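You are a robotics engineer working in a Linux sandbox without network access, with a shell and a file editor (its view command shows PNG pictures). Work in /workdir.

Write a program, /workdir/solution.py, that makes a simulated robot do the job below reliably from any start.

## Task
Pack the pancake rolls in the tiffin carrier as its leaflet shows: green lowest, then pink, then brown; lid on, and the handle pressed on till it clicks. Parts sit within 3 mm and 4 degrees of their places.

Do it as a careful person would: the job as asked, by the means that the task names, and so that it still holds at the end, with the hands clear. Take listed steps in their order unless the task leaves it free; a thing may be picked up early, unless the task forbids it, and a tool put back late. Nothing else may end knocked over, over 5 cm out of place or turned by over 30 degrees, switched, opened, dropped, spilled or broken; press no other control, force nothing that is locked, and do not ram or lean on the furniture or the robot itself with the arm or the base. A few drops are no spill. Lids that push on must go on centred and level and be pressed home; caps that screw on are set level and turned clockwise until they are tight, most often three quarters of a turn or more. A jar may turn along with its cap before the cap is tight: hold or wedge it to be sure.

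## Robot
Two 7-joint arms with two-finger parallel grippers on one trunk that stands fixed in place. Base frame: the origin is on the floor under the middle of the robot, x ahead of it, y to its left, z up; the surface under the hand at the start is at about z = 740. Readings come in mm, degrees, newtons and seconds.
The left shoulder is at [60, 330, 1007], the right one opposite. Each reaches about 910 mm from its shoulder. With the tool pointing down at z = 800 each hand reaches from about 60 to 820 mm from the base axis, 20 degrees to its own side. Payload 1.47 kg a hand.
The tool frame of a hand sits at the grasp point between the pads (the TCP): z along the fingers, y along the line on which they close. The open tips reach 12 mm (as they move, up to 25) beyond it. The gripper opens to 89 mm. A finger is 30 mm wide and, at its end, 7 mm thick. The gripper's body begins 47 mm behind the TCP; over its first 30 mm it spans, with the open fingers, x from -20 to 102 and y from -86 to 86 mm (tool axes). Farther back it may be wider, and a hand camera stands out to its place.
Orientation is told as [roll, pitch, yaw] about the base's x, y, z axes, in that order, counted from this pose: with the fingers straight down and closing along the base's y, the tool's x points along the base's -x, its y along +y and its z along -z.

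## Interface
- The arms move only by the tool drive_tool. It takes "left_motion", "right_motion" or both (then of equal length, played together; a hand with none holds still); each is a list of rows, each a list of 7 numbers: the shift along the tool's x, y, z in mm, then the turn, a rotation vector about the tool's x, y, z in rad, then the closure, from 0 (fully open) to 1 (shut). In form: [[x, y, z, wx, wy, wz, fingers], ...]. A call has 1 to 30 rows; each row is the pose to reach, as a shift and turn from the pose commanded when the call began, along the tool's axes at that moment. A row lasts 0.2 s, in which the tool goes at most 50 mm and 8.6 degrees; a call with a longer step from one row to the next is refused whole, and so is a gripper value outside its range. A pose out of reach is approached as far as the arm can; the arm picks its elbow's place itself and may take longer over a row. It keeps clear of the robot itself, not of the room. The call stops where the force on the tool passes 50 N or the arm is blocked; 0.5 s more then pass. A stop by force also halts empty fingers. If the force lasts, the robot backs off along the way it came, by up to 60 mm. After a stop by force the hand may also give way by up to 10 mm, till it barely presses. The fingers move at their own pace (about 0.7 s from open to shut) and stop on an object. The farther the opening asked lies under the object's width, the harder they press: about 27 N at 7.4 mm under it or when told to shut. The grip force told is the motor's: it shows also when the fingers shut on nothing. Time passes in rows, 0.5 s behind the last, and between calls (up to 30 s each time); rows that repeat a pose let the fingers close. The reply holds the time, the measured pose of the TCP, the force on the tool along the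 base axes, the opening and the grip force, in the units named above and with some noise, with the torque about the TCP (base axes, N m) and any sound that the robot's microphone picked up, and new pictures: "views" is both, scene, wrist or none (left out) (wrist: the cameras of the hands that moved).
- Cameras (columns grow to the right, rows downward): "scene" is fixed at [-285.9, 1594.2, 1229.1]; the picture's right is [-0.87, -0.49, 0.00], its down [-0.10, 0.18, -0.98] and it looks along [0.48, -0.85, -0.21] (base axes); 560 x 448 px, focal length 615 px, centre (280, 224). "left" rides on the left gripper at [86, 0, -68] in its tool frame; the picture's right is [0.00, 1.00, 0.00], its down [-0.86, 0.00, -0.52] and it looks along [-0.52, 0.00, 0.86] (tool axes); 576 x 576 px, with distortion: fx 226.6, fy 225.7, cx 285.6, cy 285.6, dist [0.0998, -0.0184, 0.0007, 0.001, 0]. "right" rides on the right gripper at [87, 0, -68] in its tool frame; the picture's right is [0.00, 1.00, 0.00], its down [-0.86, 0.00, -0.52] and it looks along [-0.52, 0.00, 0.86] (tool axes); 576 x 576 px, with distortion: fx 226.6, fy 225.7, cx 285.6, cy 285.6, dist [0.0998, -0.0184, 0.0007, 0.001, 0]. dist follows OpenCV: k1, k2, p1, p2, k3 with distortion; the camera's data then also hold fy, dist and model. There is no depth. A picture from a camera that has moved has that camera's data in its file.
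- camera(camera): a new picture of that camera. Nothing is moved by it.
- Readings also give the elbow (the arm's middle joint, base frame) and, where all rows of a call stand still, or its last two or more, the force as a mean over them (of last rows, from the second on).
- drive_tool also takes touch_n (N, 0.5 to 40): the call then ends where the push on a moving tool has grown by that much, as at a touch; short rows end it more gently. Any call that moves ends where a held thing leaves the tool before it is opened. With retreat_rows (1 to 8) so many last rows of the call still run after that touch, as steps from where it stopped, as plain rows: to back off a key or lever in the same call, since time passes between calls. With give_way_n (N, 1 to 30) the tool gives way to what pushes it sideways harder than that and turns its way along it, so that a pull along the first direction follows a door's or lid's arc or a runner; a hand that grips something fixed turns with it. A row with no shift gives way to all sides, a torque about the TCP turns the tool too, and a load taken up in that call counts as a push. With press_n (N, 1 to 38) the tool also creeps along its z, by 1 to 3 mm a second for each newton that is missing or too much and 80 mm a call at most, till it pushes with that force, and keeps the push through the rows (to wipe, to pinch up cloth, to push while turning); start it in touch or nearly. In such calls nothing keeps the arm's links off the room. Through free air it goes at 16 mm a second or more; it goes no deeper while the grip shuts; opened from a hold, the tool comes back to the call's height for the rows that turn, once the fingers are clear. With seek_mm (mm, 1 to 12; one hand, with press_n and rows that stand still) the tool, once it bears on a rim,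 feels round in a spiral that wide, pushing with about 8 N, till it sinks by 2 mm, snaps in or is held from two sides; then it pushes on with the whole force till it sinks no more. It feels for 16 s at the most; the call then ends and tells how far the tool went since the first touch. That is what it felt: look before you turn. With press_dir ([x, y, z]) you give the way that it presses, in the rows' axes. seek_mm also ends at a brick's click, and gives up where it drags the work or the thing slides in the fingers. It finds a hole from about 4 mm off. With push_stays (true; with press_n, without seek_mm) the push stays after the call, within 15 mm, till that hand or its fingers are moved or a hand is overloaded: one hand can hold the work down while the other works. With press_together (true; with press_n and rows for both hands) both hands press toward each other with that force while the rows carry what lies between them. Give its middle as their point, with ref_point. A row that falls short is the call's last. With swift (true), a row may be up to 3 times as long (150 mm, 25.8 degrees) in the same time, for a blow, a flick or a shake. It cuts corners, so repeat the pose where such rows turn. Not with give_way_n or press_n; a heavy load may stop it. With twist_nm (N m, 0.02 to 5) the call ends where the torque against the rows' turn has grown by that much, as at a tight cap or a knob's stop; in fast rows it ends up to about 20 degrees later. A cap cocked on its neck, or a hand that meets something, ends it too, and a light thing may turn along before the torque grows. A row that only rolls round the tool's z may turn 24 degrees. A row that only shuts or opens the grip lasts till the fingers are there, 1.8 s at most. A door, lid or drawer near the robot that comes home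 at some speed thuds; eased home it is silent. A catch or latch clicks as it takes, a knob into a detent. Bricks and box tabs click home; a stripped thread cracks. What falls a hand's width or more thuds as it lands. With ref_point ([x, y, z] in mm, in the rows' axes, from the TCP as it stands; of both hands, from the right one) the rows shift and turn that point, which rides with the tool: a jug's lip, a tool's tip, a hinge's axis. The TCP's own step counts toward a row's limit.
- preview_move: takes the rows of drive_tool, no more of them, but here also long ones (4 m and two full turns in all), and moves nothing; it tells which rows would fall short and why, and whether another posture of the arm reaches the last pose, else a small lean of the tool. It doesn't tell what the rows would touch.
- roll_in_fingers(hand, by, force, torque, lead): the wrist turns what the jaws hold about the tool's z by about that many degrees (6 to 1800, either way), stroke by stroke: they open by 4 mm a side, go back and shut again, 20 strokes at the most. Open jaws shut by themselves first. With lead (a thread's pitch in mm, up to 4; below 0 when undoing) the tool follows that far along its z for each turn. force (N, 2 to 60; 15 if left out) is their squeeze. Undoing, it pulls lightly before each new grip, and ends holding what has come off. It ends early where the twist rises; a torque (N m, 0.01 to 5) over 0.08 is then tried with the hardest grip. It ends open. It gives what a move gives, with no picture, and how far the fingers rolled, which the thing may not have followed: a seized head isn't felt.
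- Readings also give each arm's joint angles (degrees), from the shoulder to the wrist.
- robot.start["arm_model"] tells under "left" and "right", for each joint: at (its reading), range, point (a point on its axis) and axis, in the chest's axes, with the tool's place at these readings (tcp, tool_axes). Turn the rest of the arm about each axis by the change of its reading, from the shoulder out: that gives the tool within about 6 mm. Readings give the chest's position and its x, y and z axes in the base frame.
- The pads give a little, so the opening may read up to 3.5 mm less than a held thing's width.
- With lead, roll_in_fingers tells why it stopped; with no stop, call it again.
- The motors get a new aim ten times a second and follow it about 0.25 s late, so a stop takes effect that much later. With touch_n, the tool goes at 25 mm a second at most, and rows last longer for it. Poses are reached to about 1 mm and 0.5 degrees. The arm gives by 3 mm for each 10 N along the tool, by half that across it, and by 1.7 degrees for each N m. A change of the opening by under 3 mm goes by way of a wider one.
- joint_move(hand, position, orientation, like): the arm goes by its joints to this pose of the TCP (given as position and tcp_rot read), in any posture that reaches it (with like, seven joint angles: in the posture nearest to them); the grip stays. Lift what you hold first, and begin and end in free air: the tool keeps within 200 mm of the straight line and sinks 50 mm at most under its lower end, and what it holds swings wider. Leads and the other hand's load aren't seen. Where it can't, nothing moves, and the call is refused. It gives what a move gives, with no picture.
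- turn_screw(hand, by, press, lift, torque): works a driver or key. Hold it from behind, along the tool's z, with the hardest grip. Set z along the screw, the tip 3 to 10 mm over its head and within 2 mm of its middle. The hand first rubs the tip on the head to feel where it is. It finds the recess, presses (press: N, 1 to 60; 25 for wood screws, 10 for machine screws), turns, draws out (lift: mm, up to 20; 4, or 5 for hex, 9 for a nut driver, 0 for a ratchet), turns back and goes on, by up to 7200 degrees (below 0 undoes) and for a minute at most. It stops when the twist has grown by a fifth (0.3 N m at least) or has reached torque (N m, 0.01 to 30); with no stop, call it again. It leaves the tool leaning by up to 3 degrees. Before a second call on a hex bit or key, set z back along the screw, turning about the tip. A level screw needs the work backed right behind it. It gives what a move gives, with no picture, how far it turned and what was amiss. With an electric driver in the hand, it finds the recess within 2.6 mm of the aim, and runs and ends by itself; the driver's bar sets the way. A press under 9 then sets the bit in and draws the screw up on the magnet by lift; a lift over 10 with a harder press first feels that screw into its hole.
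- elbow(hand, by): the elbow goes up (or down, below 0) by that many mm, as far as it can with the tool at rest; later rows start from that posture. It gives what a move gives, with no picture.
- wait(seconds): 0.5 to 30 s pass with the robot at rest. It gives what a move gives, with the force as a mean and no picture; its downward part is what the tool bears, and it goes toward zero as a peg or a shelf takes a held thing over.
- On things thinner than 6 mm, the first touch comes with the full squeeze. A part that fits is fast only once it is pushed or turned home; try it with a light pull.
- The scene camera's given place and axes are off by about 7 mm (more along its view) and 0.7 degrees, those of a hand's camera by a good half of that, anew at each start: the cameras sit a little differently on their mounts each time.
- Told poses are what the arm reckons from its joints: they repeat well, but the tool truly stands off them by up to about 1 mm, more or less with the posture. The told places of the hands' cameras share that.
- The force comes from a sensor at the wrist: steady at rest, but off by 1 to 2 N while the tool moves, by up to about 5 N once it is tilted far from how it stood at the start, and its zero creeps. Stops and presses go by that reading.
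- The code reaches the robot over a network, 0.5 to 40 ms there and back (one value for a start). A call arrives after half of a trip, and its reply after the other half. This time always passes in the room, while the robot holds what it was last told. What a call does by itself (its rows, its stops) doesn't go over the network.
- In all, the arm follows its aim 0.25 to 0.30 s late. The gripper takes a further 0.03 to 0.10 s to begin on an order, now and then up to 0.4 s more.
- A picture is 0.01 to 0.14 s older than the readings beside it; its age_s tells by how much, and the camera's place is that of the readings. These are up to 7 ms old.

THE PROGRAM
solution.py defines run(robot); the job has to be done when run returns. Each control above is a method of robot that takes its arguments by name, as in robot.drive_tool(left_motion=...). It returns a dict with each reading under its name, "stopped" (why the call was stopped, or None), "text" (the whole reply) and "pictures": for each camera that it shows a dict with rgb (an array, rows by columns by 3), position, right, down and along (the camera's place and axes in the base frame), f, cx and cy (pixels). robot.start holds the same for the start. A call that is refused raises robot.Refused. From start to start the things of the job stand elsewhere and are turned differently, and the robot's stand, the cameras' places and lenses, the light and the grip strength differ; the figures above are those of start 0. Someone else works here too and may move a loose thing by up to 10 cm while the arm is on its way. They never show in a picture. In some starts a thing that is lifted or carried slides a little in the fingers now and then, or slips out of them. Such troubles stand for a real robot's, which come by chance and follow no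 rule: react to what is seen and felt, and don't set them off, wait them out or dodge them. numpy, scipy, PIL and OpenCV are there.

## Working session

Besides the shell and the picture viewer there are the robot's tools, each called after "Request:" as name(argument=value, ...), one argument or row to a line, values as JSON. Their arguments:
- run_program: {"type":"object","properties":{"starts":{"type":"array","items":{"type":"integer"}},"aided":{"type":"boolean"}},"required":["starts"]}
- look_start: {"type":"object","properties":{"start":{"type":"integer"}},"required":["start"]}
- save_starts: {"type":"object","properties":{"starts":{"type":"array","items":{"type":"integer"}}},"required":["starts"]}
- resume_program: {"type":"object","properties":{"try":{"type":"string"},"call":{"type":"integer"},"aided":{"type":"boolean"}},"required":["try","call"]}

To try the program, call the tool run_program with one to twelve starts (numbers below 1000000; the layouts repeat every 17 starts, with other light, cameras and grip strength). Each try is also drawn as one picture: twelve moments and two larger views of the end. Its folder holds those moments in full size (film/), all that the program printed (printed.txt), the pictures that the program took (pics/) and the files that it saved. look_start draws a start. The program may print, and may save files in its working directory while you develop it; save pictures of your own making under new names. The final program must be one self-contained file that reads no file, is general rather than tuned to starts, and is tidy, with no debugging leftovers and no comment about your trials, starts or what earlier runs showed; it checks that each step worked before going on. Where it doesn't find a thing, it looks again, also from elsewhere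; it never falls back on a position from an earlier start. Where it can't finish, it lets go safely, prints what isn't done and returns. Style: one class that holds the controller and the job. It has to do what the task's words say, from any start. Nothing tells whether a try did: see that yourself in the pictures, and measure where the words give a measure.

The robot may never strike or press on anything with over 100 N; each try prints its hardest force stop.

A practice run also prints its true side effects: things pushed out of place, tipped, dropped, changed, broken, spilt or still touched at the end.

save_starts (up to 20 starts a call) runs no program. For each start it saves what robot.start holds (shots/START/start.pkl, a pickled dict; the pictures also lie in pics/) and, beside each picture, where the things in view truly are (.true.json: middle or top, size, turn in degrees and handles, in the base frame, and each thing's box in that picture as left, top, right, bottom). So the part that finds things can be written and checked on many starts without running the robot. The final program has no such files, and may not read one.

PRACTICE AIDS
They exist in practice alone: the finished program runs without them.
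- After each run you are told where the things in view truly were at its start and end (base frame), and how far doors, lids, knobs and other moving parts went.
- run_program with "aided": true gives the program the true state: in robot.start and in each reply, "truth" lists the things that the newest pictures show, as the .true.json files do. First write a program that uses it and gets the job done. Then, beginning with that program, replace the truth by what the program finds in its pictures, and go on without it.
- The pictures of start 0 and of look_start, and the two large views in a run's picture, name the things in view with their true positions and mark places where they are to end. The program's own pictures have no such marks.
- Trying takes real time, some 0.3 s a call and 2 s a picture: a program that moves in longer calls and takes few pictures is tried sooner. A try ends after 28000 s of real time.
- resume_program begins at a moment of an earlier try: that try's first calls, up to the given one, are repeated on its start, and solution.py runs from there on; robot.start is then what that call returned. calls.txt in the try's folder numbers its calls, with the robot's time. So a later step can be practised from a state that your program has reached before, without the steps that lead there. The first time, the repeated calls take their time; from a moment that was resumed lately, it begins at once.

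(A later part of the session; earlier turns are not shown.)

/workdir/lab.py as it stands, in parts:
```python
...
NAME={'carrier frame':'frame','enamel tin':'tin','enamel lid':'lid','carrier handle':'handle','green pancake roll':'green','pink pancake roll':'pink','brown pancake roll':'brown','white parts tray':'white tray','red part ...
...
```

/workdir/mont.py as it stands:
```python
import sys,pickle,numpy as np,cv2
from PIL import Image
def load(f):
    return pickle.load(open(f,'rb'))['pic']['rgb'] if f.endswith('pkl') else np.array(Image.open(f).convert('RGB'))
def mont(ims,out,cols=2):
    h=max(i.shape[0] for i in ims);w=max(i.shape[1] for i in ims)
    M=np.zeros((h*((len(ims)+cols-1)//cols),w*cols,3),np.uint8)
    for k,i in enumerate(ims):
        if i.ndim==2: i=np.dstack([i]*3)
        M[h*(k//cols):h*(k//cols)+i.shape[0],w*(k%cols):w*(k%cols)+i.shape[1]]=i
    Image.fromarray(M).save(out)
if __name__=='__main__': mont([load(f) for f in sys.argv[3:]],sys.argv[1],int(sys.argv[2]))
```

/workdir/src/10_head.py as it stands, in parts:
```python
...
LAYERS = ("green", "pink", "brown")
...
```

```bash
cd /workdir && cat fin2.py; ls; ls runs 2>/dev/null | tail -15; cat plansim.py; cat lq.sh ls.sh
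```

```text
"""worst true offsets of each run: relative to the frame and to the part beneath"""
from lab import *
for r in sorted(glob.glob('runs/'+sys.argv[1])):
    R=pickle.load(open(r+'/rec.pkl','rb')); P={}; tilt={}
    for a in R:
        T=a['truth']; f=[t for t in T if t['name']=='carrier frame']
        if not f: continue
        F=pose_of([*f[0]['centre'][:2],0],yaw=f[0]['yaw'])
        for t in T:
            k=NAME.get(t['name']); x=apply(inv(F),t['centre'])
            if k in LAYERS and norm(x[:2])<60 and abs(x[2]-761-45*LAYERS.index(k))<5: key=(k,round(x[0]/42)); P[key]=np.r_[wrap(x[0],42),x[1]]; tilt[key]=t['tilt']
            if k=='tin' and norm(x[:2])<8 and x[2]<862: P['tin',round((x[2]-767)/45)]=x[:2]
            if k=='lid' and norm(x[:2])<8 and abs(x[2]-891)<3: P['tin',3]=x[:2]
    tins=[P.get(('tin',i),np.full(2,np.nan)) for i in range(4)]
    print(r[5:],'tins+lid/frame',norm(tins,axis=1).round(1),'/below',norm(np.diff(tins,axis=0),axis=1).round(1),'rolls/frame',np.round([max([norm(x) for (k,b),x in P.items() if k==c] or [np.nan]) for c in LAYERS],1),'/tin',np.round([max([norm(x-tins[i]) for (k,b),x in P.items() if k==c] or [np.nan]) for i,c in enumerate(LAYERS)],1),len(tilt),[v for v in tilt.values() if v>3] or '')
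ba.py
base.py
calib.py
clr.py
collect.py
crop.py
dev.py
dev_build.py
ed.py
exp.py
extra.py
fin.py
fin2.py
geo.py
gf.py
gm.py
gs.py
gs2.py
gs3.py
gt.py
gt2.py
he0_left.npy
he0_right.npy
kin.py
kin2.py
lab.py
lf.sh
lg.sh
log.txt
lq.sh
ls.sh
lying.py
meas.py
mont.py
pics
plansim.py
plansim2.py
rep.py
resume.py
runs
shots
show.py
solution.py
src
src_042
st.py
start0
survey.py
t1.py
t10.py
t11.py
t12.py
t13.py
t14.py
t15.py
t16.py
t17.py
t18.py
t2.py
t3.py
t4.py
t5.py
t6.py
t7.py
t8.py
t9.py
x1.py
x2.py
x3.py
x4.py
042_start50
043_start24
044_start24
045_start36
045_start50
045_start51
045_start54
045_start55
045_start57
045_start59
045_start60
045_start63
045_start65
045_start66
045_start67
"""Kinematic dry run of the job on the true layouts (no pictures)."""
from kin2 import *
import time
class Fake:
    class Refused(Exception): pass
    def __init__(s):
        s.T={h:pose_of([540,240*SIDE[h],1080],attitude(0)) for h in SIDE}; s.q={h:ik(h,[-91,-16,92,97,16,82,0],s.T[h]) for h in SIDE}; s.Q=[]; s.ne=0; s.w={h:89. for h in SIDE}; s.n=0; s.start={**s.rep(),'arm_model':AM,'chest position':[0,0,1007]}
    def rep(s):
        d={'stopped':None,'text':'heard: snap'}
        for h in SIDE: d.update({h+'_position':s.T[h][:3,3],h+'_tcp_rot':Rotation.from_matrix(s.T[h][:3,:3]@FINGERS_DOWN).as_euler('xyz',degrees=True),h+'_grip_width':s.w[h],h+'_grip_force':1.,h+'_ft_force':[0,0,0],h+'_ft_torque':[0,0,0],h+'_joint angles':s.q[h],h+'_elbow':fk(h,s.q[h])[1][3]})
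        return d
    def drive_tool(s,**k):
        s.n+=1
        R=np.array(k.get('left_motion') or k.get('right_motion'))
        if k.get('touch_n')==3 and len(R)>26 and 27<norm(R[-1,:3])<29: return {**s.rep(),'stopped':'touch'}
        for h in SIDE:
            if h+'_motion' in k:
                for r in np.array(k[h+'_motion']):
                    g=s.T[h]@nudge(np.r_[r[:3],np.degrees(r[3:6])]); s.q[h]=ik(h,s.q[h],g,n=2)
                    s.Q.append([*s.q[h],-SIDE[h]*swivel(h,s.q[h]),house(s.q['right']),gap(fk(h,s.q[h])[0],g)[0]])
                r=np.array(k[h+'_motion'][-1]); s.T[h]=s.T[h]@nudge(np.r_[r[:3],np.degrees(r[3:6])]); s.w[h]=max(89*(1-r[6]),s.minw)
        return {**s.rep(),'stopped':None}
    minw=0
    def elbow(s,hand,by):
        s.ne+=1; q=s.q[hand]; z=fk(hand,q)[1][3,2]+by
        for _ in range(60):
            _,P,A=fk(hand,q); nv=np.linalg.svd(np.c_[np.cross(A,s.T[hand][:3,3]-P)/1000,A*.3].T)[2][-1]
            if abs(P[3,2]-z)<1: break
            q=ik(hand,q+nv*np.clip((z-P[3,2])/(fk(hand,q+nv)[1][3,2]-P[3,2]),-4,4),s.T[hand],n=1)
        s.q[hand]=q; return s.rep()
def world(s,rng=None):
    TT=[t for t in tthings(truth(s)) if 'tray' not in t.kind]
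    c=np.mean([t.pose[:3,3] for t in TT if t.kind in('tin','lid')],0)
    dx=50 if c[0]>655 else 0; dy=round((c[1]-370)/50)*50
    TT+=[SimpleNamespace(kind='red tray',pose=pose_of([*c[:2],740],yaw=yaw_of([t for t in TT if t.kind=='lid'][0].pose))),SimpleNamespace(kind='leaflet',pose=pose_of([810+dx,-79+dy,740],yaw=-90)@PARTS['leaflet'].stance)]
    TT+=[t for t in tthings(truth(s)) if t.kind=='white tray'] or [SimpleNamespace(kind='white tray',pose=pose_of([618+dx,-220+dy,740],yaw=-90))]
    return TT,np.array([995+dx*.7,-530+dy,740.])
class Dry(TiffinPacker):
    def survey(p):
        for p.hand in SIDE: p.park()
    def look(p): p.pics+=1; return SimpleNamespace(tool=p.tool)
    def fit(p,thing,*a,**k): thing.pose=thing.pose.copy(); return 1.
    def still_there(p,*a): return True
    def missing_near(p,*a): return []
    def best_turn(p,*a,**k): pass
    def pick_up(p,thing,hand,grip,e):
        p.robot.minw=PARTS[thing.kind].openings[2]
        p.log.append('%s/%s %s %.1f'%(thing.kind[:2],hand[0],p.coordinates(thing.pose@grip)[3:].round().astype(int).tolist(),p.cost)); super().pick_up(thing,hand,grip,e)
    def fetch(p,thing,plan,e): p.cost=plan[0]; return super().fetch(thing,plan,e)
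if __name__=='__main__':
  for s in map(int,sys.argv[1:]):
    t0=time.time(); p=Dry(Fake()); p.things,p.corner=world(s); p.frame=p.of_kind('frame')[0]; p.stack=[p.frame]; p.pics=0; p.cost=-1; p.log=[]
    print('start',s,p.frame.pose[:2,3],round(yaw_of(p.frame.pose))); p.pack(); print('  ',' | '.join(p.log).replace(', ',',')); print('   pics',p.pics,'calls',p.robot.n,'t %.0f'%(time.time()-t0),flush=True); Q=np.array(p.robot.Q); print('   ',Q.min(0).round().astype(int),Q.max(0).round().astype(int),'elbows',p.robot.ne)
#!/bin/bash
# quiet log: no LOOK state, only fits with decent support
/workdir/lf.sh $1 $2 $3 400 | sed -E 's/LOOK .*/LOOK/' | grep -v "sup 0\.[0-3]\|fit frame" | cut -c1-${4:-140}
#!/bin/bash
sed -n $2,$3p /workdir/runs/$1/log.txt | sed -E "s/ J \[[^]]*\]//; s/ +/ /g; s/\[ /[/g; s/ drive//; s/\{'touch_n': ([0-9.]+)\}/{\1}/; s/\['stopped in row ([0-9]+)[^:]*: (.{25}).*/STOP\1 \2/" | uniq | cut -c1-${4:-150}
```

```bash
cd /workdir && cp -r src src_045 && cat lab.py | head -50 && cat > t19.py <<'E'
from lab import *
import collections
for r in sorted(glob.glob('runs/0[2-4]*')):
    try: R=pickle.load(open(r+'/rec.pkl','rb'))
    except Exception: continue
    seen=collections.OrderedDict()
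    for a in R:
        for t in a['truth']:
            k=NAME.get(t['name'])
            if k in LAYERS and t.get('tilt',0)>6:
                seen.setdefault((k,*t['centre'],t['tilt']),[]).append(a['view'].n)
    out=[(k,v[0],len(v)) for k,v in seen.items() if len(v)>1 and k[3]<870]
    if out: print(r[5:],' '.join('%s z%d t%d #%d'%(k[0][:2],k[3],k[4],n) for k,n,c in out)[:260])
E
export OMP_NUM_THREADS=1 OPENBLAS_NUM_THREADS=1; python3 t19.py
```

```text
import glob,pickle,json,sys
from mont import mont,load
exec(''.join(open(f).read() for f in sorted(glob.glob('/workdir/src/*.py'))))
np.set_printoptions(precision=2,suppress=True,linewidth=170)
def truth(s):
    T={}
    for c in ['scene','left','right']:
        for t in json.load(open(f'/workdir/shots/{s%17}/pics/000_{c}.true.json'))['things']: T[(t['name'],tuple(t['centre']))]=t
    return list(T.values())
def surveys():
    for f in sorted(glob.glob('/workdir/runs/*/survey.pkl')):
        V=pickle.load(open(f,'rb'))
        for v in V: v.rgb=v.rgb.astype(np.float32); v.free=v.free.astype(np.float32)
        yield int(f.split('start')[1].split('/')[0]),V
def startviews(s):
    d=pickle.load(open(f'/workdir/shots/{s}/start.pkl','rb')); out=[]
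    p=TiffinPacker(SimpleNamespace(start=d,camera=lambda camera:d))
    for p.hand in SIDE: out.append(p.look())
    return out
NAME={'carrier frame':'frame','enamel tin':'tin','enamel lid':'lid','carrier handle':'handle','green pancake roll':'green','pink pancake roll':'pink','brown pancake roll':'brown','white parts tray':'white tray','red parts tray':'red tray','carrier leaflet':'leaflet'}
def tthings(T):
    out=[]
    for t in T:
        k=NAME.get(t['name'])
        if k: out.append(SimpleNamespace(kind=k,pose=pose_of([*t['centre'][:2],t['centre'][2] if k in LAYERS else t['foot_top_z'][0]],yaw=t['yaw']),tilt=t['tilt']))
    return out
def err(th,TT):
    c=[t for t in TT if t.kind==th.kind]
    if not c: return np.full(4,np.nan)
    t=min(c,key=lambda t:norm(t.pose[:3,3]-th.pose[:3,3]))
    return np.r_[th.pose[:3,3]-t.pose[:3,3],0 if th.kind=='lid' else wrap(yaw_of(th.pose)-yaw_of(t.pose),180)]
def draw(p,view,things,k=2):
    im=cv2.resize(np.clip(view.rgb*1.3,0,255).astype(np.uint8),None,fx=k,fy=k,interpolation=cv2.INTER_CUBIC)
    for th in things:
        e=p.outline(th,view); sh=p.visible(e[0],view,th)
        for q in project(view,e[0][sh]): cv2.circle(im,tuple((((q+.5)*k-.5)*8).round().astype(int)),6,(255,255,0),-1,cv2.LINE_AA,3)
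    return im
def packer0():
    s,V=next(surveys()); p=TiffinPacker(SimpleNamespace(start=None))
    for p.hand in SIDE:
        vs=[v for v in V if v.hand==p.hand]; p.learn_table_colour(vs); p.mount[p.hand]=inv(vs[0].told)@vs[0].camera
    return p
def oldview(p,f,hand):
    d=pickle.load(open('/workdir/runs/'+f+'.pkl','rb')); p.hand=hand
    p.state={hand+'_position':d['pose'][0],hand+'_tcp_rot':Rotation.from_matrix(d['pose'][1]@FINGERS_DOWN).as_euler('xyz',degrees=True),hand+'_grip_width':d.get('w') or 89}
    p.robot=SimpleNamespace(camera=lambda camera:{'pictures':{hand:d['pic']},**p.state,'text':''})
    v=p.look(); v.truth=tthings(d['truth'] or []); return v
def rect(v,pose,ua,va,ur,vr,k=5,w=0):
    U,W=np.meshgrid(np.arange(ur[0],ur[1],1/k),np.arange(vr[1],vr[0],-1/k))
    P=np.full(U.shape+(3,),float(w)); P[...,ua]=U; P[...,va]=W
031_start18 gr z762 t139 #255 gr z762 t139 #359 gr z762 t139 #384 gr z762 t139 #413
031_start24 pi z758 t39 #224 pi z808 t39 #278
031_start28 gr z752 t180 #210
031_start29 br z754 t40 #418 br z853 t40 #501
031_start30 gr z809 t7 #169 gr z808 t7 #194 br z753 t80 #732 br z852 t80 #784 br z852 t80 #802 br z852 t80 #821
033_start20 pi z757 t81 #693 pi z753 t77 #784
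034_start20 br z756 t80 #1100
040_start28 gr z752 t180 #236 gr z752 t180 #252 gr z752 t180 #269
041_start28 gr z752 t180 #230
042_start40 pi z756 t180 #332 pi z806 t180 #375
044_start24 pi z754 t39 #253
045_start50 gr z754 t39 #176 gr z753 t100 #202 gr z753 t80 #220 gr z753 t80 #279 gr z762 t80 #316 gr z762 t80 #332 gr z762 t80 #385 gr z762 t80 #460 gr z762 t80 #535
045_start60 pi z756 t100 #224 pi z756 t100 #316 pi z756 t81 #350 pi z756 t81 #370 pi z756 t81 #406 pi z806 t81 #444
```

```bash
cd /workdir && for r in 045_start60 045_start50; do n=$(grep -n "> stroke" runs/$r/log.txt | head -3 | cut -d: -f1 | tr '\n' ' '); echo $r $n; done; n=$(grep -n "> stroke" runs/045_start60/log.txt | tail -1 | cut -d: -f1); ./ls.sh 045_start60 $n $((n+24)); n=$(grep -n "> stroke" runs/045_start50/log.txt | tail -1 | cut -d: -f1); ./ls.sh 045_start50 $n $((n+22)); cat > t20.py <<'E'
from lab import *
for r,ns in (('045_start60',(224,316,350)),('045_start50',(176,202,220)),('042_start40',(332,))):
    R=pickle.load(open('runs/'+r+'/rec.pkl','rb'))
    for a in R:
        if a['view'].n in ns:
            for t in a['truth']:
                if t.get('tilt',0)>6 and 'roll' in t['name']: print(r,a['view'].n,{k:v for k,v in t.items() if k not in('box',)})
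E
python3 t20.py
```

```text
045_start60 434 636 734
045_start50 350 437 475
> stroke pink 
 #385 t706 r 8 [505.4 -199.8 964. ] [0.3 13.5 -161.4] F [-0.2 -0.3 -1.1] w 0.0 22.0 
 #386 t707 elbow r 0 {'by': 44.49029405324755} [505.3 -199.3 964. ] [0.2 13.5 -161.3] F [-0.6 -0.1 -0.7] w 0.0 23.1 
 #387 t709 r 7 [511.3 -173.8 961.6] [0. 7.9 153.4] F [-0.2 -0.2 -0.4] w 0.0 22.7 
 #388 t710 elbow r 0 {'by': 39.1836196562774} [511.1 -173.8 961.3] [0. 7.8 153.5] F [-0.1 0. -0.8] w 0.0 22.6 
 #389 t712 r 11 [519.2 -139.1 956.5] [-0.1 0.1 88.7] F [-0.2 -0.2 -0.7] w 0.0 22.6 
 #390 t713 elbow r 0 {'by': 37.38882619418941} [518.9 -139.4 956.7] [-0.1 0. 88.7] F [-0.6 -0.4 -0.6] w 0.0 22.5 
 #391 t719 r 7 {3} [517.6 -139.4 828.3] [0. 0.1 88.3] F [0.2 -0.7 -1.1] w 0.0 23.1 
 #392 LOOK frame [680.0, 54.0] -19 gr(41.1,0.4,761|1,0) gr(-40.5,0.9,761|0,0) gr(0.6,1.3,761|0,0) ti(0.0,0.0,767|0,0) pi(42.7,-1.2,806|0,0) pi(-40.2,-
 #393 t723 r 13 {3} [518.8 -138.9 771.6] [0. 0.1 88.8] F [-0.1 -0.1 -0.9] w 0.0 23.0 
 #394 t724 r 3 [518.8 -139. 771.7] [0. 0.1 88.7] F [-0.2 -0.2 -0.7] w 0.0 22.8 
 #395 t725 r 3 [518.6 -138.8 770.9] [0. 0.1 88.7] F [-0.3 0. -0.7] w 0.0 22.6 
 #396 t726 r 3 [518.6 -138.8 771. ] [0. 0.1 88.8] F [-0.2 0.1 -0.7] w 0.0 22.5 
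 #397 t727 r 3 [519.3 -138.7 769.5] [0. 0.1 88.7] F [-0.4 -0.3 -0.4] w 0.0 22.7 
 #398 t728 r 3 [519.3 -138.6 769.5] [0. 0.1 88.7] F [-0.2 -0.2 -0.6] w 0.0 22.4 
 #399 t730 r 3 [518.4 -139.1 768.4] [0. 0.1 88.8] F [0. -0.3 -0.8] w 0.0 23.1 
 #400 t731 r 3 [518.4 -139.1 768.4] [0. 0.1 88.7] F [0.1 -0.3 -0.9] w 0.0 22.5 
 #401 t732 r 3 [519.2 -138.8 768.4] [0. 0. 89.3] F [-1. -0.5 1.8] w 0.0 21.7 
 #402 t733 r 4 [519. -139.6 792.3] [0. 0.1 89.2] F [-0.3 0.1 -0.8] w 0.0 22.2 
 #403 t739 r 27 {5} [517.7 -214.8 792.1] [0. 0.1 89.2] F [-0.2 -0.1 -0.4] w 0.0 22.7 
 #404 t740 r 4 [517.6 -215.4 821.3] [0. 0.1 89.2] F [-0.1 -0.4 -0.8] w 0.0 22.8 
> search pink 
 #405 t744 r 8 [517.7 -119.3 987.2] [-0.2 19.7 89.1] F [-0.1 -0.5 -1.2] w 0.0 22.5 
 #406 LOOK frame [680.0, 54.0] -19 gr(41.1,0.4,761|1,0) gr(-40.5,0.9,761|0,0) gr(0.6,1.3,761|0,0) ti(0.0,0.0,767|0,0) pi(42.7,-1.2,806|0,0) pi(-40.2,-
 fit pink [406] sup 0.09 [735.3 81.4 806. ] -109.6 moved 3.0 0.4 err [15.3 42.4 0. ] yaw -0.6 tilt 0.0/0
> stroke green 
 #261 t487 r 20 [339.5 -359.7 1047.4] [0. 0. -179.9] F [0. 0. 0.] w 28.9 0.1 
 #262 t488 elbow l 0 {'by': 27.583676262236175} [340.6 359.5 1047.7] [-0.2 0. -179.9] F [-0.1 0.3 -0.1] w 24.0 0.1 
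 #263 t491 l 12 [485.8 28.5 956.7] [-0.1 -0.2 179. ] F [-0.3 0. -0.1] w 0.0 22.5 
 #264 t497 l 7 {3} [485.6 30.5 824.3] [-0.1 -0.1 179. ] F [0.1 0.3 -0.1] w 0.0 22.3 
 #265 LOOK frame [743.0, 51.0] 179 gr(-39.0,-0.7,761|-2,0) gr(43.0,-2.2,761|-1,0) ti(2.0,-2.0,767|-1,0)
 #266 t501 l 13 {3} [486.4 28.3 767.7] [0.4 0. 179. ] F [0. 0.3 0. ] w 0.0 22.7 
 #267 t502 l 3 [486.4 28.3 767.9] [0.4 0. 179. ] F [0. 0.3 0. ] w 0.0 22.3 
 #268 t503 l 3 [486.5 28.3 766.9] [0.4 0. 179. ] F [-0.1 0.3 0. ] w 0.0 23.1 
 #269 t504 l 3 [486.4 28.3 766.9] [0.4 0. 179. ] F [-0.1 0.2 0.1] w 0.0 22.3 
 #270 t505 l 3 [486.3 28.2 765.9] [0.4 0. 179. ] F [0. 0.2 0.1] w 0.0 22.7 
 #271 t507 l 3 [486.3 28.3 764.8] [0.4 0. 179. ] F [0. 0.3 0.1] w 0.0 22.8 
 #272 t508 l 3 [486.3 28.3 764.8] [0.4 0. 179. ] F [-0.1 0.2 0. ] w 0.0 22.8 
 #273 t509 l 3 [486.5 28.3 764.4] [0.4 0. 179. ] F [-0.4 0.4 0.6] w 0.0 22.1 
 #274 t510 l 3 [486.5 28.3 764.4] [0.4 0. 179. ] F [-0.8 0.5 2.6] w 0.0 22.4 
 #275 t512 l 4 [486.1 28.4 788.6] [0.4 0. 179.1] F [-0.3 0.2 -0.1] w 0.0 23.0 
 #276 t518 l 27 {5} [411. 29.9 788.2] [0.4 0. 179.1] F [0.5 0.6 2.2] w 0.0 22.8 
 #277 t519 l 4 [410.4 30. 818.4] [0.4 0.1 179. ] F [0. 0.4 0. ] w 0.0 22.6 
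> search green 
 #278 t521 l 8 [391.8 30.3 986.6] [-0.1 20.2 178.8] F [-0.1 0.8 0.1] w 0.0 22.6 
 #279 LOOK frame [743.0, 51.0] 179 gr(-39.0,-0.7,761|-2,0) gr(43.0,-2.2,761|-1,0) ti(2.0,-2.0,767|-1,0)
 fit green [279] sup 0.88 [390.4 32.6 752. ] -91.6 moved 0.4 1.6 err [0.4 -1.4 -1. ] yaw 0.4 tilt 0.0/80
 #280 t523 elbow l 0 {'by': 40.03628516487946} [392. 30.4 986.3] [-0.1 20.1 178.8] F [0.1 0.8 -0.1] w 0.0 23.4 
045_start60 224 {'name': 'pink pancake roll', 'centre': [519.0, -146.0, 756.0], 'size': [75.0, 27.0, 24.0], 'yaw': -4.0, 'tilt': 100, 'foot_top_z': [741.0, 772.0]}
045_start60 316 {'name': 'pink pancake roll', 'centre': [518.0, -147.0, 756.0], 'size': [75.0, 27.0, 24.0], 'yaw': -1.0, 'tilt': 100, 'foot_top_z': [741.0, 772.0]}
045_start60 350 {'name': 'pink pancake roll', 'centre': [519.0, -175.0, 756.0], 'size': [75.0, 27.0, 24.0], 'yaw': -1.0, 'tilt': 81, 'foot_top_z': [741.0, 772.0]}
045_start50 176 {'name': 'green pancake roll', 'centre': [528.0, 16.0, 754.0], 'size': [75.0, 27.0, 24.0], 'yaw': -10.0, 'tilt': 39, 'foot_top_z': [736.0, 772.0]}
045_start50 202 {'name': 'green pancake roll', 'centre': [521.0, -31.0, 753.0], 'size': [75.0, 27.0, 24.0], 'yaw': -11.0, 'tilt': 100, 'foot_top_z': [738.0, 769.0]}
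045_start50 220 {'name': 'green pancake roll', 'centre': [520.0, -33.0, 753.0], 'size': [75.0, 27.0, 24.0], 'yaw': -10.0, 'tilt': 80, 'foot_top_z': [738.0, 769.0]}
042_start40 332 {'name': 'pink pancake roll', 'centre': [523.0, -110.0, 756.0], 'size': [75.0, 27.0, 24.0], 'yaw': -10.0, 'tilt': 180, 'foot_top_z': [744.0, 768.0]}
```

```bash
cd /workdir && for r in 045_start60 045_start50; do grep "^END" runs/$r/log.txt | cut -c1-900; done; n=$(grep -n "> pick_up pink" runs/045_start60/log.txt | cut -d: -f1 | tr '\n' ' '); echo $n; grep -n " w 2[0-7]\.\|^!!" runs/045_start60/log.txt | awk -F: '$1>380 && $1<830' | sed -E "s/ J \[[^]]*\]//; s/ +/ /g; s/\[ /[/g; s/ drive//; s/\{'touch_n': ([0-9.]+)\}/{\1}/; s/F \[[^]]*\]//" | cut -c1-170
```

```text
END frame [680.0, 54.0] -19 ti(0.0,0.0,767|0,0) ti(0.0,0.0,812|0,0) ti(0.9,0.3,857|0,0) li(1.6,1.6,891|0,0) ha(0.0,0.0,936|0,0) ['#226 the pink has left the hand', '#334 the pink has left the hand', '#384 the pink has left the hand'] calls 627 pics 122 t 1129.2 cpu 111 elbow -267.9
END frame [734.0, 51.0] 178 ti(2.0,-0.9,767|-1,0) ti(2.0,-0.9,812|-1,0) ti(2.0,-0.9,857|0,0) li(3.0,-0.9,891|0,0) ha(0.0,0.0,936|0,0) ['#175 the hand was stopped on its way', '#186 the green has left the hand', '#232 the green has left the hand', '#470 the hand was stopped on its way', '#477 the tin has left the hand'] calls 673 pics 125 t 1263.0 cpu 123 elbow -267.1
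400 467 514 565 671 780
410: #212 t409 r 10 [514.6 -168.6 777.4] [-16.1 24.3 171.5]  w 25.2 1.0 
411: #213 t410 r 1 [514.6 -168.6 777.4] [-16.1 24.3 171.5]  w 25.2 1.2 
412: #214 t410 r 1 [514.7 -168.6 777.4] [-16.1 24.3 171.5]  w 25.2 1.4 
413: #215 t411 r 1 [514.7 -168.6 777.4] [-16.1 24.3 171.5]  w 25.2 0.8 
418: #218 t414 r 1 [513.9 -168.9 815.8] [-16.5 24.3 171.2]  w 24.7 0.1 
419: #219 t414 r 1 [513.9 -168.9 815.8] [-16.5 24.3 171.2]  w 24.7 0.0 
420: #220 t415 r 1 [513.9 -168.9 815.8] [-16.5 24.3 171.2]  w 24.7 0.0 
424: #221 t417 r 7 [478.2 -163.8 978.7] [-5.3 21.5 176.5]  w 24.7 0.1 
425: #222 t418 elbow r 0 {'by': 40.08994373579926} [478.6 -164.1 979. ] [-5.4 21.5 176.4]  w 24.7 0.1 
426: #223 t419 r 2 [460.1 -161.6 986.6] [-0.2 20. 178.2]  w 24.7 0.1 
429: #225 t422 r 5 [461.9 -53.3 967.9] [0.1 19.8 178.2]  w 24.7 0.1 
432:!! check_load RuntimeError('the pink has left the hand')
475: #258 t486 r 10 [577.2 -460.6 774.2] [-16.3 23.8 37.7]  w 24.7 1.9 
476: #259 t488 r 6 [576.8 -459.6 823.2] [-16.9 24.3 37. ]  w 24.4 1.1 
483: #261 t491 r 12 [585.2 -347.9 968.1] [-16.6 24.2 88.8]  w 24.4 1.9 
484: #262 t492 elbow r 0 {'by': -25.97360390306866} [585.4 -348.3 968.3] [-16.6 24.2 88.8]  w 24.4 1.8 
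485: #263 t494 r 4 [589.9 -284.7 969. ] [-16.8 24.3 118.3]  w 24.4 1.0 
486: #264 t495 elbow r 0 {'by': -27.064786388884944} [589.9 -284.7 970. ] [-16.9 24.3 118.1]  w 24.4 1.1 
487: #265 t496 r 3 [592.9 -236.4 969.9] [-16.8 24. 140.4]  w 24.4 1.5 
488: #266 t497 elbow r 0 {'by': -28.25757219272535} [593. -236.4 969.7] [-16.8 24. 140.4]  w 24.4 1.7 
489: #267 t498 r 3 [596.3 -189.3 971.7] [-16.5 24. 162.7]  w 24.4 1.2 
490: #268 t499 elbow r 0 {'by': -27.032291917537133} [596.7 -190.1 971.6] [-16.6 24. 162.5]  w 24.4 1.3 
491: #269 t502 r 12 [609.7 -13.4 973.3] [-16.3 24. -115.9]  w 24.4 1.1 
495: #271 t504 r 4 [655.6 57.9 966.5] [-16.3 23.9 -116. ]  w 24.4 1.6 
496: #272 t508 r 5 {3} [655.8 57.8 877.3] [-16.8 24.2 -116.7]  w 24.4 1.4 
502: #274 t513 r 13 {2} [647.4 61.7 834.9] [-16.3 24. -116. ]  w 24.4 2.2 
526: #289 t544 r 10 [357.5 -252.5 773.5] [16.2 24.3 66.1]  w 24.7 1.4 
527: #290 t545 r 6 [357.9 -253. 779.9] [16.2 24.3 66.1]  w 24.7 1.1 ['stopped in row 3 (right hand): the held thing left the tool; the commanded pose is now the measured 
534: #292 t550 r 22 [561. -134.2 970.4] [16.4 24.3 -176. ]  w 24.7 1.2 
535: #293 t552 elbow r 0 {'by': -26.211352284854456} [561. -134.3 971.2] [16.4 24.4 -176.1]  w 24.7 1.8 
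536: #294 t553 r 5 [624.8 -97.2 972.1] [16.3 24. -139.3]  w 24.7 1.2 
537: #295 t554 elbow r 0 {'by': -25.90545701370505} [624.1 -98.2 971.4] [16.3 24.2 -139.3]  w 24.7 1.6 
538: #296 t556 r 6 [687.7 -60.5 973. ] [16.3 23.8 -102.2]  w 24.7 1.5 
542: #298 t558 elbow r 0 {'by': -14.522186670104945} [687.8 -60.1 973.1] [16.3 23.9 -102.2]  w 24.7 1.2 
543: #299 t559 r 4 [702.6 42. 964.8] [16.5 24.2 -102.5]  w 24.7 1.0 
544: #300 t563 r 5 {3} [702.4 41.4 877.9] [16.6 24.2 -102.5]  w 24.7 0.7 
547: #302 t564 r 1 [702.4 41.4 878. ] [16.6 24.2 -102.5]  w 24.7 0.8 
551: #303 t568 r 13 {2} [711.1 38.6 834.9] [16.2 23.8 -102.7]  w 24.7 1.1 
571: #312 t589 r 10 [515.3 -145.5 777.6] [0.3 9.6 176.8]  w 23.7 1.7 
572: #313 t590 r 6 [516. -146.7 786.1] [0.1 9.9 176.7]  w 24.4 1.3 ['stopped in row 3 (right hand): the held thing left the tool; the commanded pose is now the measured o
579: #315 t594 r 17 [566.1 16.2 973.6] [-0.2 9.9 -109.3]  w 23.9 0.1 
583: #317 t597 r 5 [679.1 48.9 966.6] [0.2 10.1 -109.3]  w 23.9 0.0 
584: #318 t601 r 5 {3} [678.9 50.2 878.1] [0.2 10.2 -109.3]  w 23.9 0.1 
587: #320 t602 r 1 [678.9 50. 878.3] [0.2 10.2 -109.3]  w 23.9 0.1 
588: #321 t603 r 1 [678.9 50.1 878.3] [0.2 10.2 -109.3]  w 23.9 0.0 
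589: #322 t603 r 1 [678.9 50.1 878.2] [0.2 10.2 -109.3]  w 23.9 0.0 
593: #323 t605 r 6 [662. 0.5 987.9] [0.1 19.9 -109.4]  w 23.9 0.0 
603: #325 t608 r 4 [660.1 76.5 985.9] [0. 19.7 -109.4]  w 23.9 0.0 
614: #327 t611 r 7 [551. -120. 972.7] [-0.1 19.7 -109.4]  w 23.9 0.0 
615: #328 t612 elbow r 0 {'by': -27.75647835304234} [551.1 -120.6 972.3] [-0.1 19.7 -109.4]  w 23.9 0.0 
616: #329 t614 r 3 [519.1 -176.7 968.4] [-0.1 19.8 -109.4]  w 23.9 0.0 
620: #331 t616 r 6 [659.5 -154.5 986.5] [-0.1 19.7 -109.4]  w 23.9 0.0 
631: #333 t619 r 6 [497.5 -202.6 967.2] [-0.1 19.7 -109.4]  w 23.9 0.0 
634:!! check_load RuntimeError('the pink has left the hand')
680: #363 t676 r 10 [513.6 -171.7 774.6] [7.1 11.6 179.9]  w 24.4 1.2 
681: #364 t676 r 1 [513.6 -171.7 774.6] [7.1 11.6 179.9]  w 24.4 0.7 
682: #365 t677 r 1 [513.6 -171.7 774.6] [7.1 11.6 179.9]  w 24.4 1.6 
683: #366 t678 r 1 [513.6 -171.7 774.6] [7.1 11.6 179.9]  w 24.4 1.1 
684: #367 t679 r 6 [513.2 -172. 784.4] [7.1 11.6 -180. ]  w 24.7 2.9 ['stopped in row 3 (right hand): the held thing left the tool; the commanded pose is now the measured
691: #369 t684 r 20 [702.7 -63.2 978.4] [0.1 20. -98.1]  w 23.9 0.1 
695: #371 t686 r 5 [675.8 49.1 967.6] [7. 10. -108.2]  w 23.9 0.1 
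696: #372 t690 r 5 {3} [676.4 48.4 878.8] [7. 10. -108.2]  w 23.9 0.0 
699: #374 t691 r 1 [676.5 48.3 879. ] [7. 10. -108.2]  w 23.9 0.0 
700: #375 t692 r 1 [676.5 48.3 879. ] [7. 10. -108.2]  w 23.9 0.3 
701: #376 t692 r 1 [676.4 48.4 879. ] [7. 10. -108.2]  w 23.9 0.0 
705: #377 t694 r 6 [660.9 -0.8 987.3] [0.1 19.9 -109.3]  w 23.9 0.0 
715: #379 t697 r 4 [661.7 76.1 985.4] [0.1 19.9 -109.2]  w 23.9 0.1 
727: #381 t700 r 5 [580.9 -75.7 977.5] [0.1 19.9 -109.3]  w 23.9 0.1 
728: #382 t702 elbow r 0 {'by': -21.809681835448995} [580.9 -75.1 978. ] [0.1 19.9 -109.2]  w 23.9 0.0 
729: #383 t703 r 6 [499.2 -227. 968.7] [0.1 19.9 -109.3]  w 23.9 0.0 
732:!! check_load RuntimeError('the pink has left the hand')
790: #420 t770 r 10 [511.2 -237.1 773.5] [-0.2 18.4 166.7]  w 24.4 1.0 
791: #421 t771 r 1 [511.2 -237.1 773.5] [-0.2 18.4 166.7]  w 24.4 0.6 
792: #422 t772 r 1 [511.2 -237.1 773.5] [-0.2 18.4 166.7]  w 24.4 0.7 
793: #423 t773 r 1 [511.2 -237.1 773.5] [-0.2 18.4 166.7]  w 24.4 0.9 
795: #425 t777 r 10 [511.2 -237.1 773.5] [-0.2 18.4 166.7]  w 23.7 0.5 
796: #426 t778 r 1 [511.2 -237.1 773.5] [-0.2 18.4 166.7]  w 23.7 0.5 
797: #427 t779 r 1 [511.2 -237.1 773.5] [-0.2 18.4 166.7]  w 23.7 0.9 
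798: #428 t780 r 1 [511.2 -237.1 773.5] [-0.2 18.4 166.7]  w 23.7 0.5 
800: #430 t784 r 10 [511.2 -237.1 773.6] [-0.2 18.4 166.7]  w 22.9 1.2 
801: #431 t786 r 6 [510.4 -237.4 824.1] [0.1 18.9 166.8]  w 22.9 1.3 
808: #433 t789 r 9 [561.3 -178.6 968.2] [0. 19.3 -165.5]  w 22.9 0.8 
809: #434 t790 elbow r 0 {'by': -24.38628135862568} [561.1 -178.9 968.2] [0. 19.4 -165.5]  w 22.9 1.0 
810: #435 t792 r 9 [661.2 -60.8 972.3] [0. 19.8 -109.5]  w 22.9 0.9 
814: #437 t794 r 5 [678.9 51.6 965.4] [0.2 19.3 -109.3]  w 22.9 0.5 
815: #438 t798 r 5 {3} [679.6 50.6 876.5] [-0.1 19. -109.4]  w 22.9 1.6 
822: #440 t803 r 14 {2} [679.2 52.6 830. ] [-0.1 19. -109.4]  w 22.9 1.4 
```

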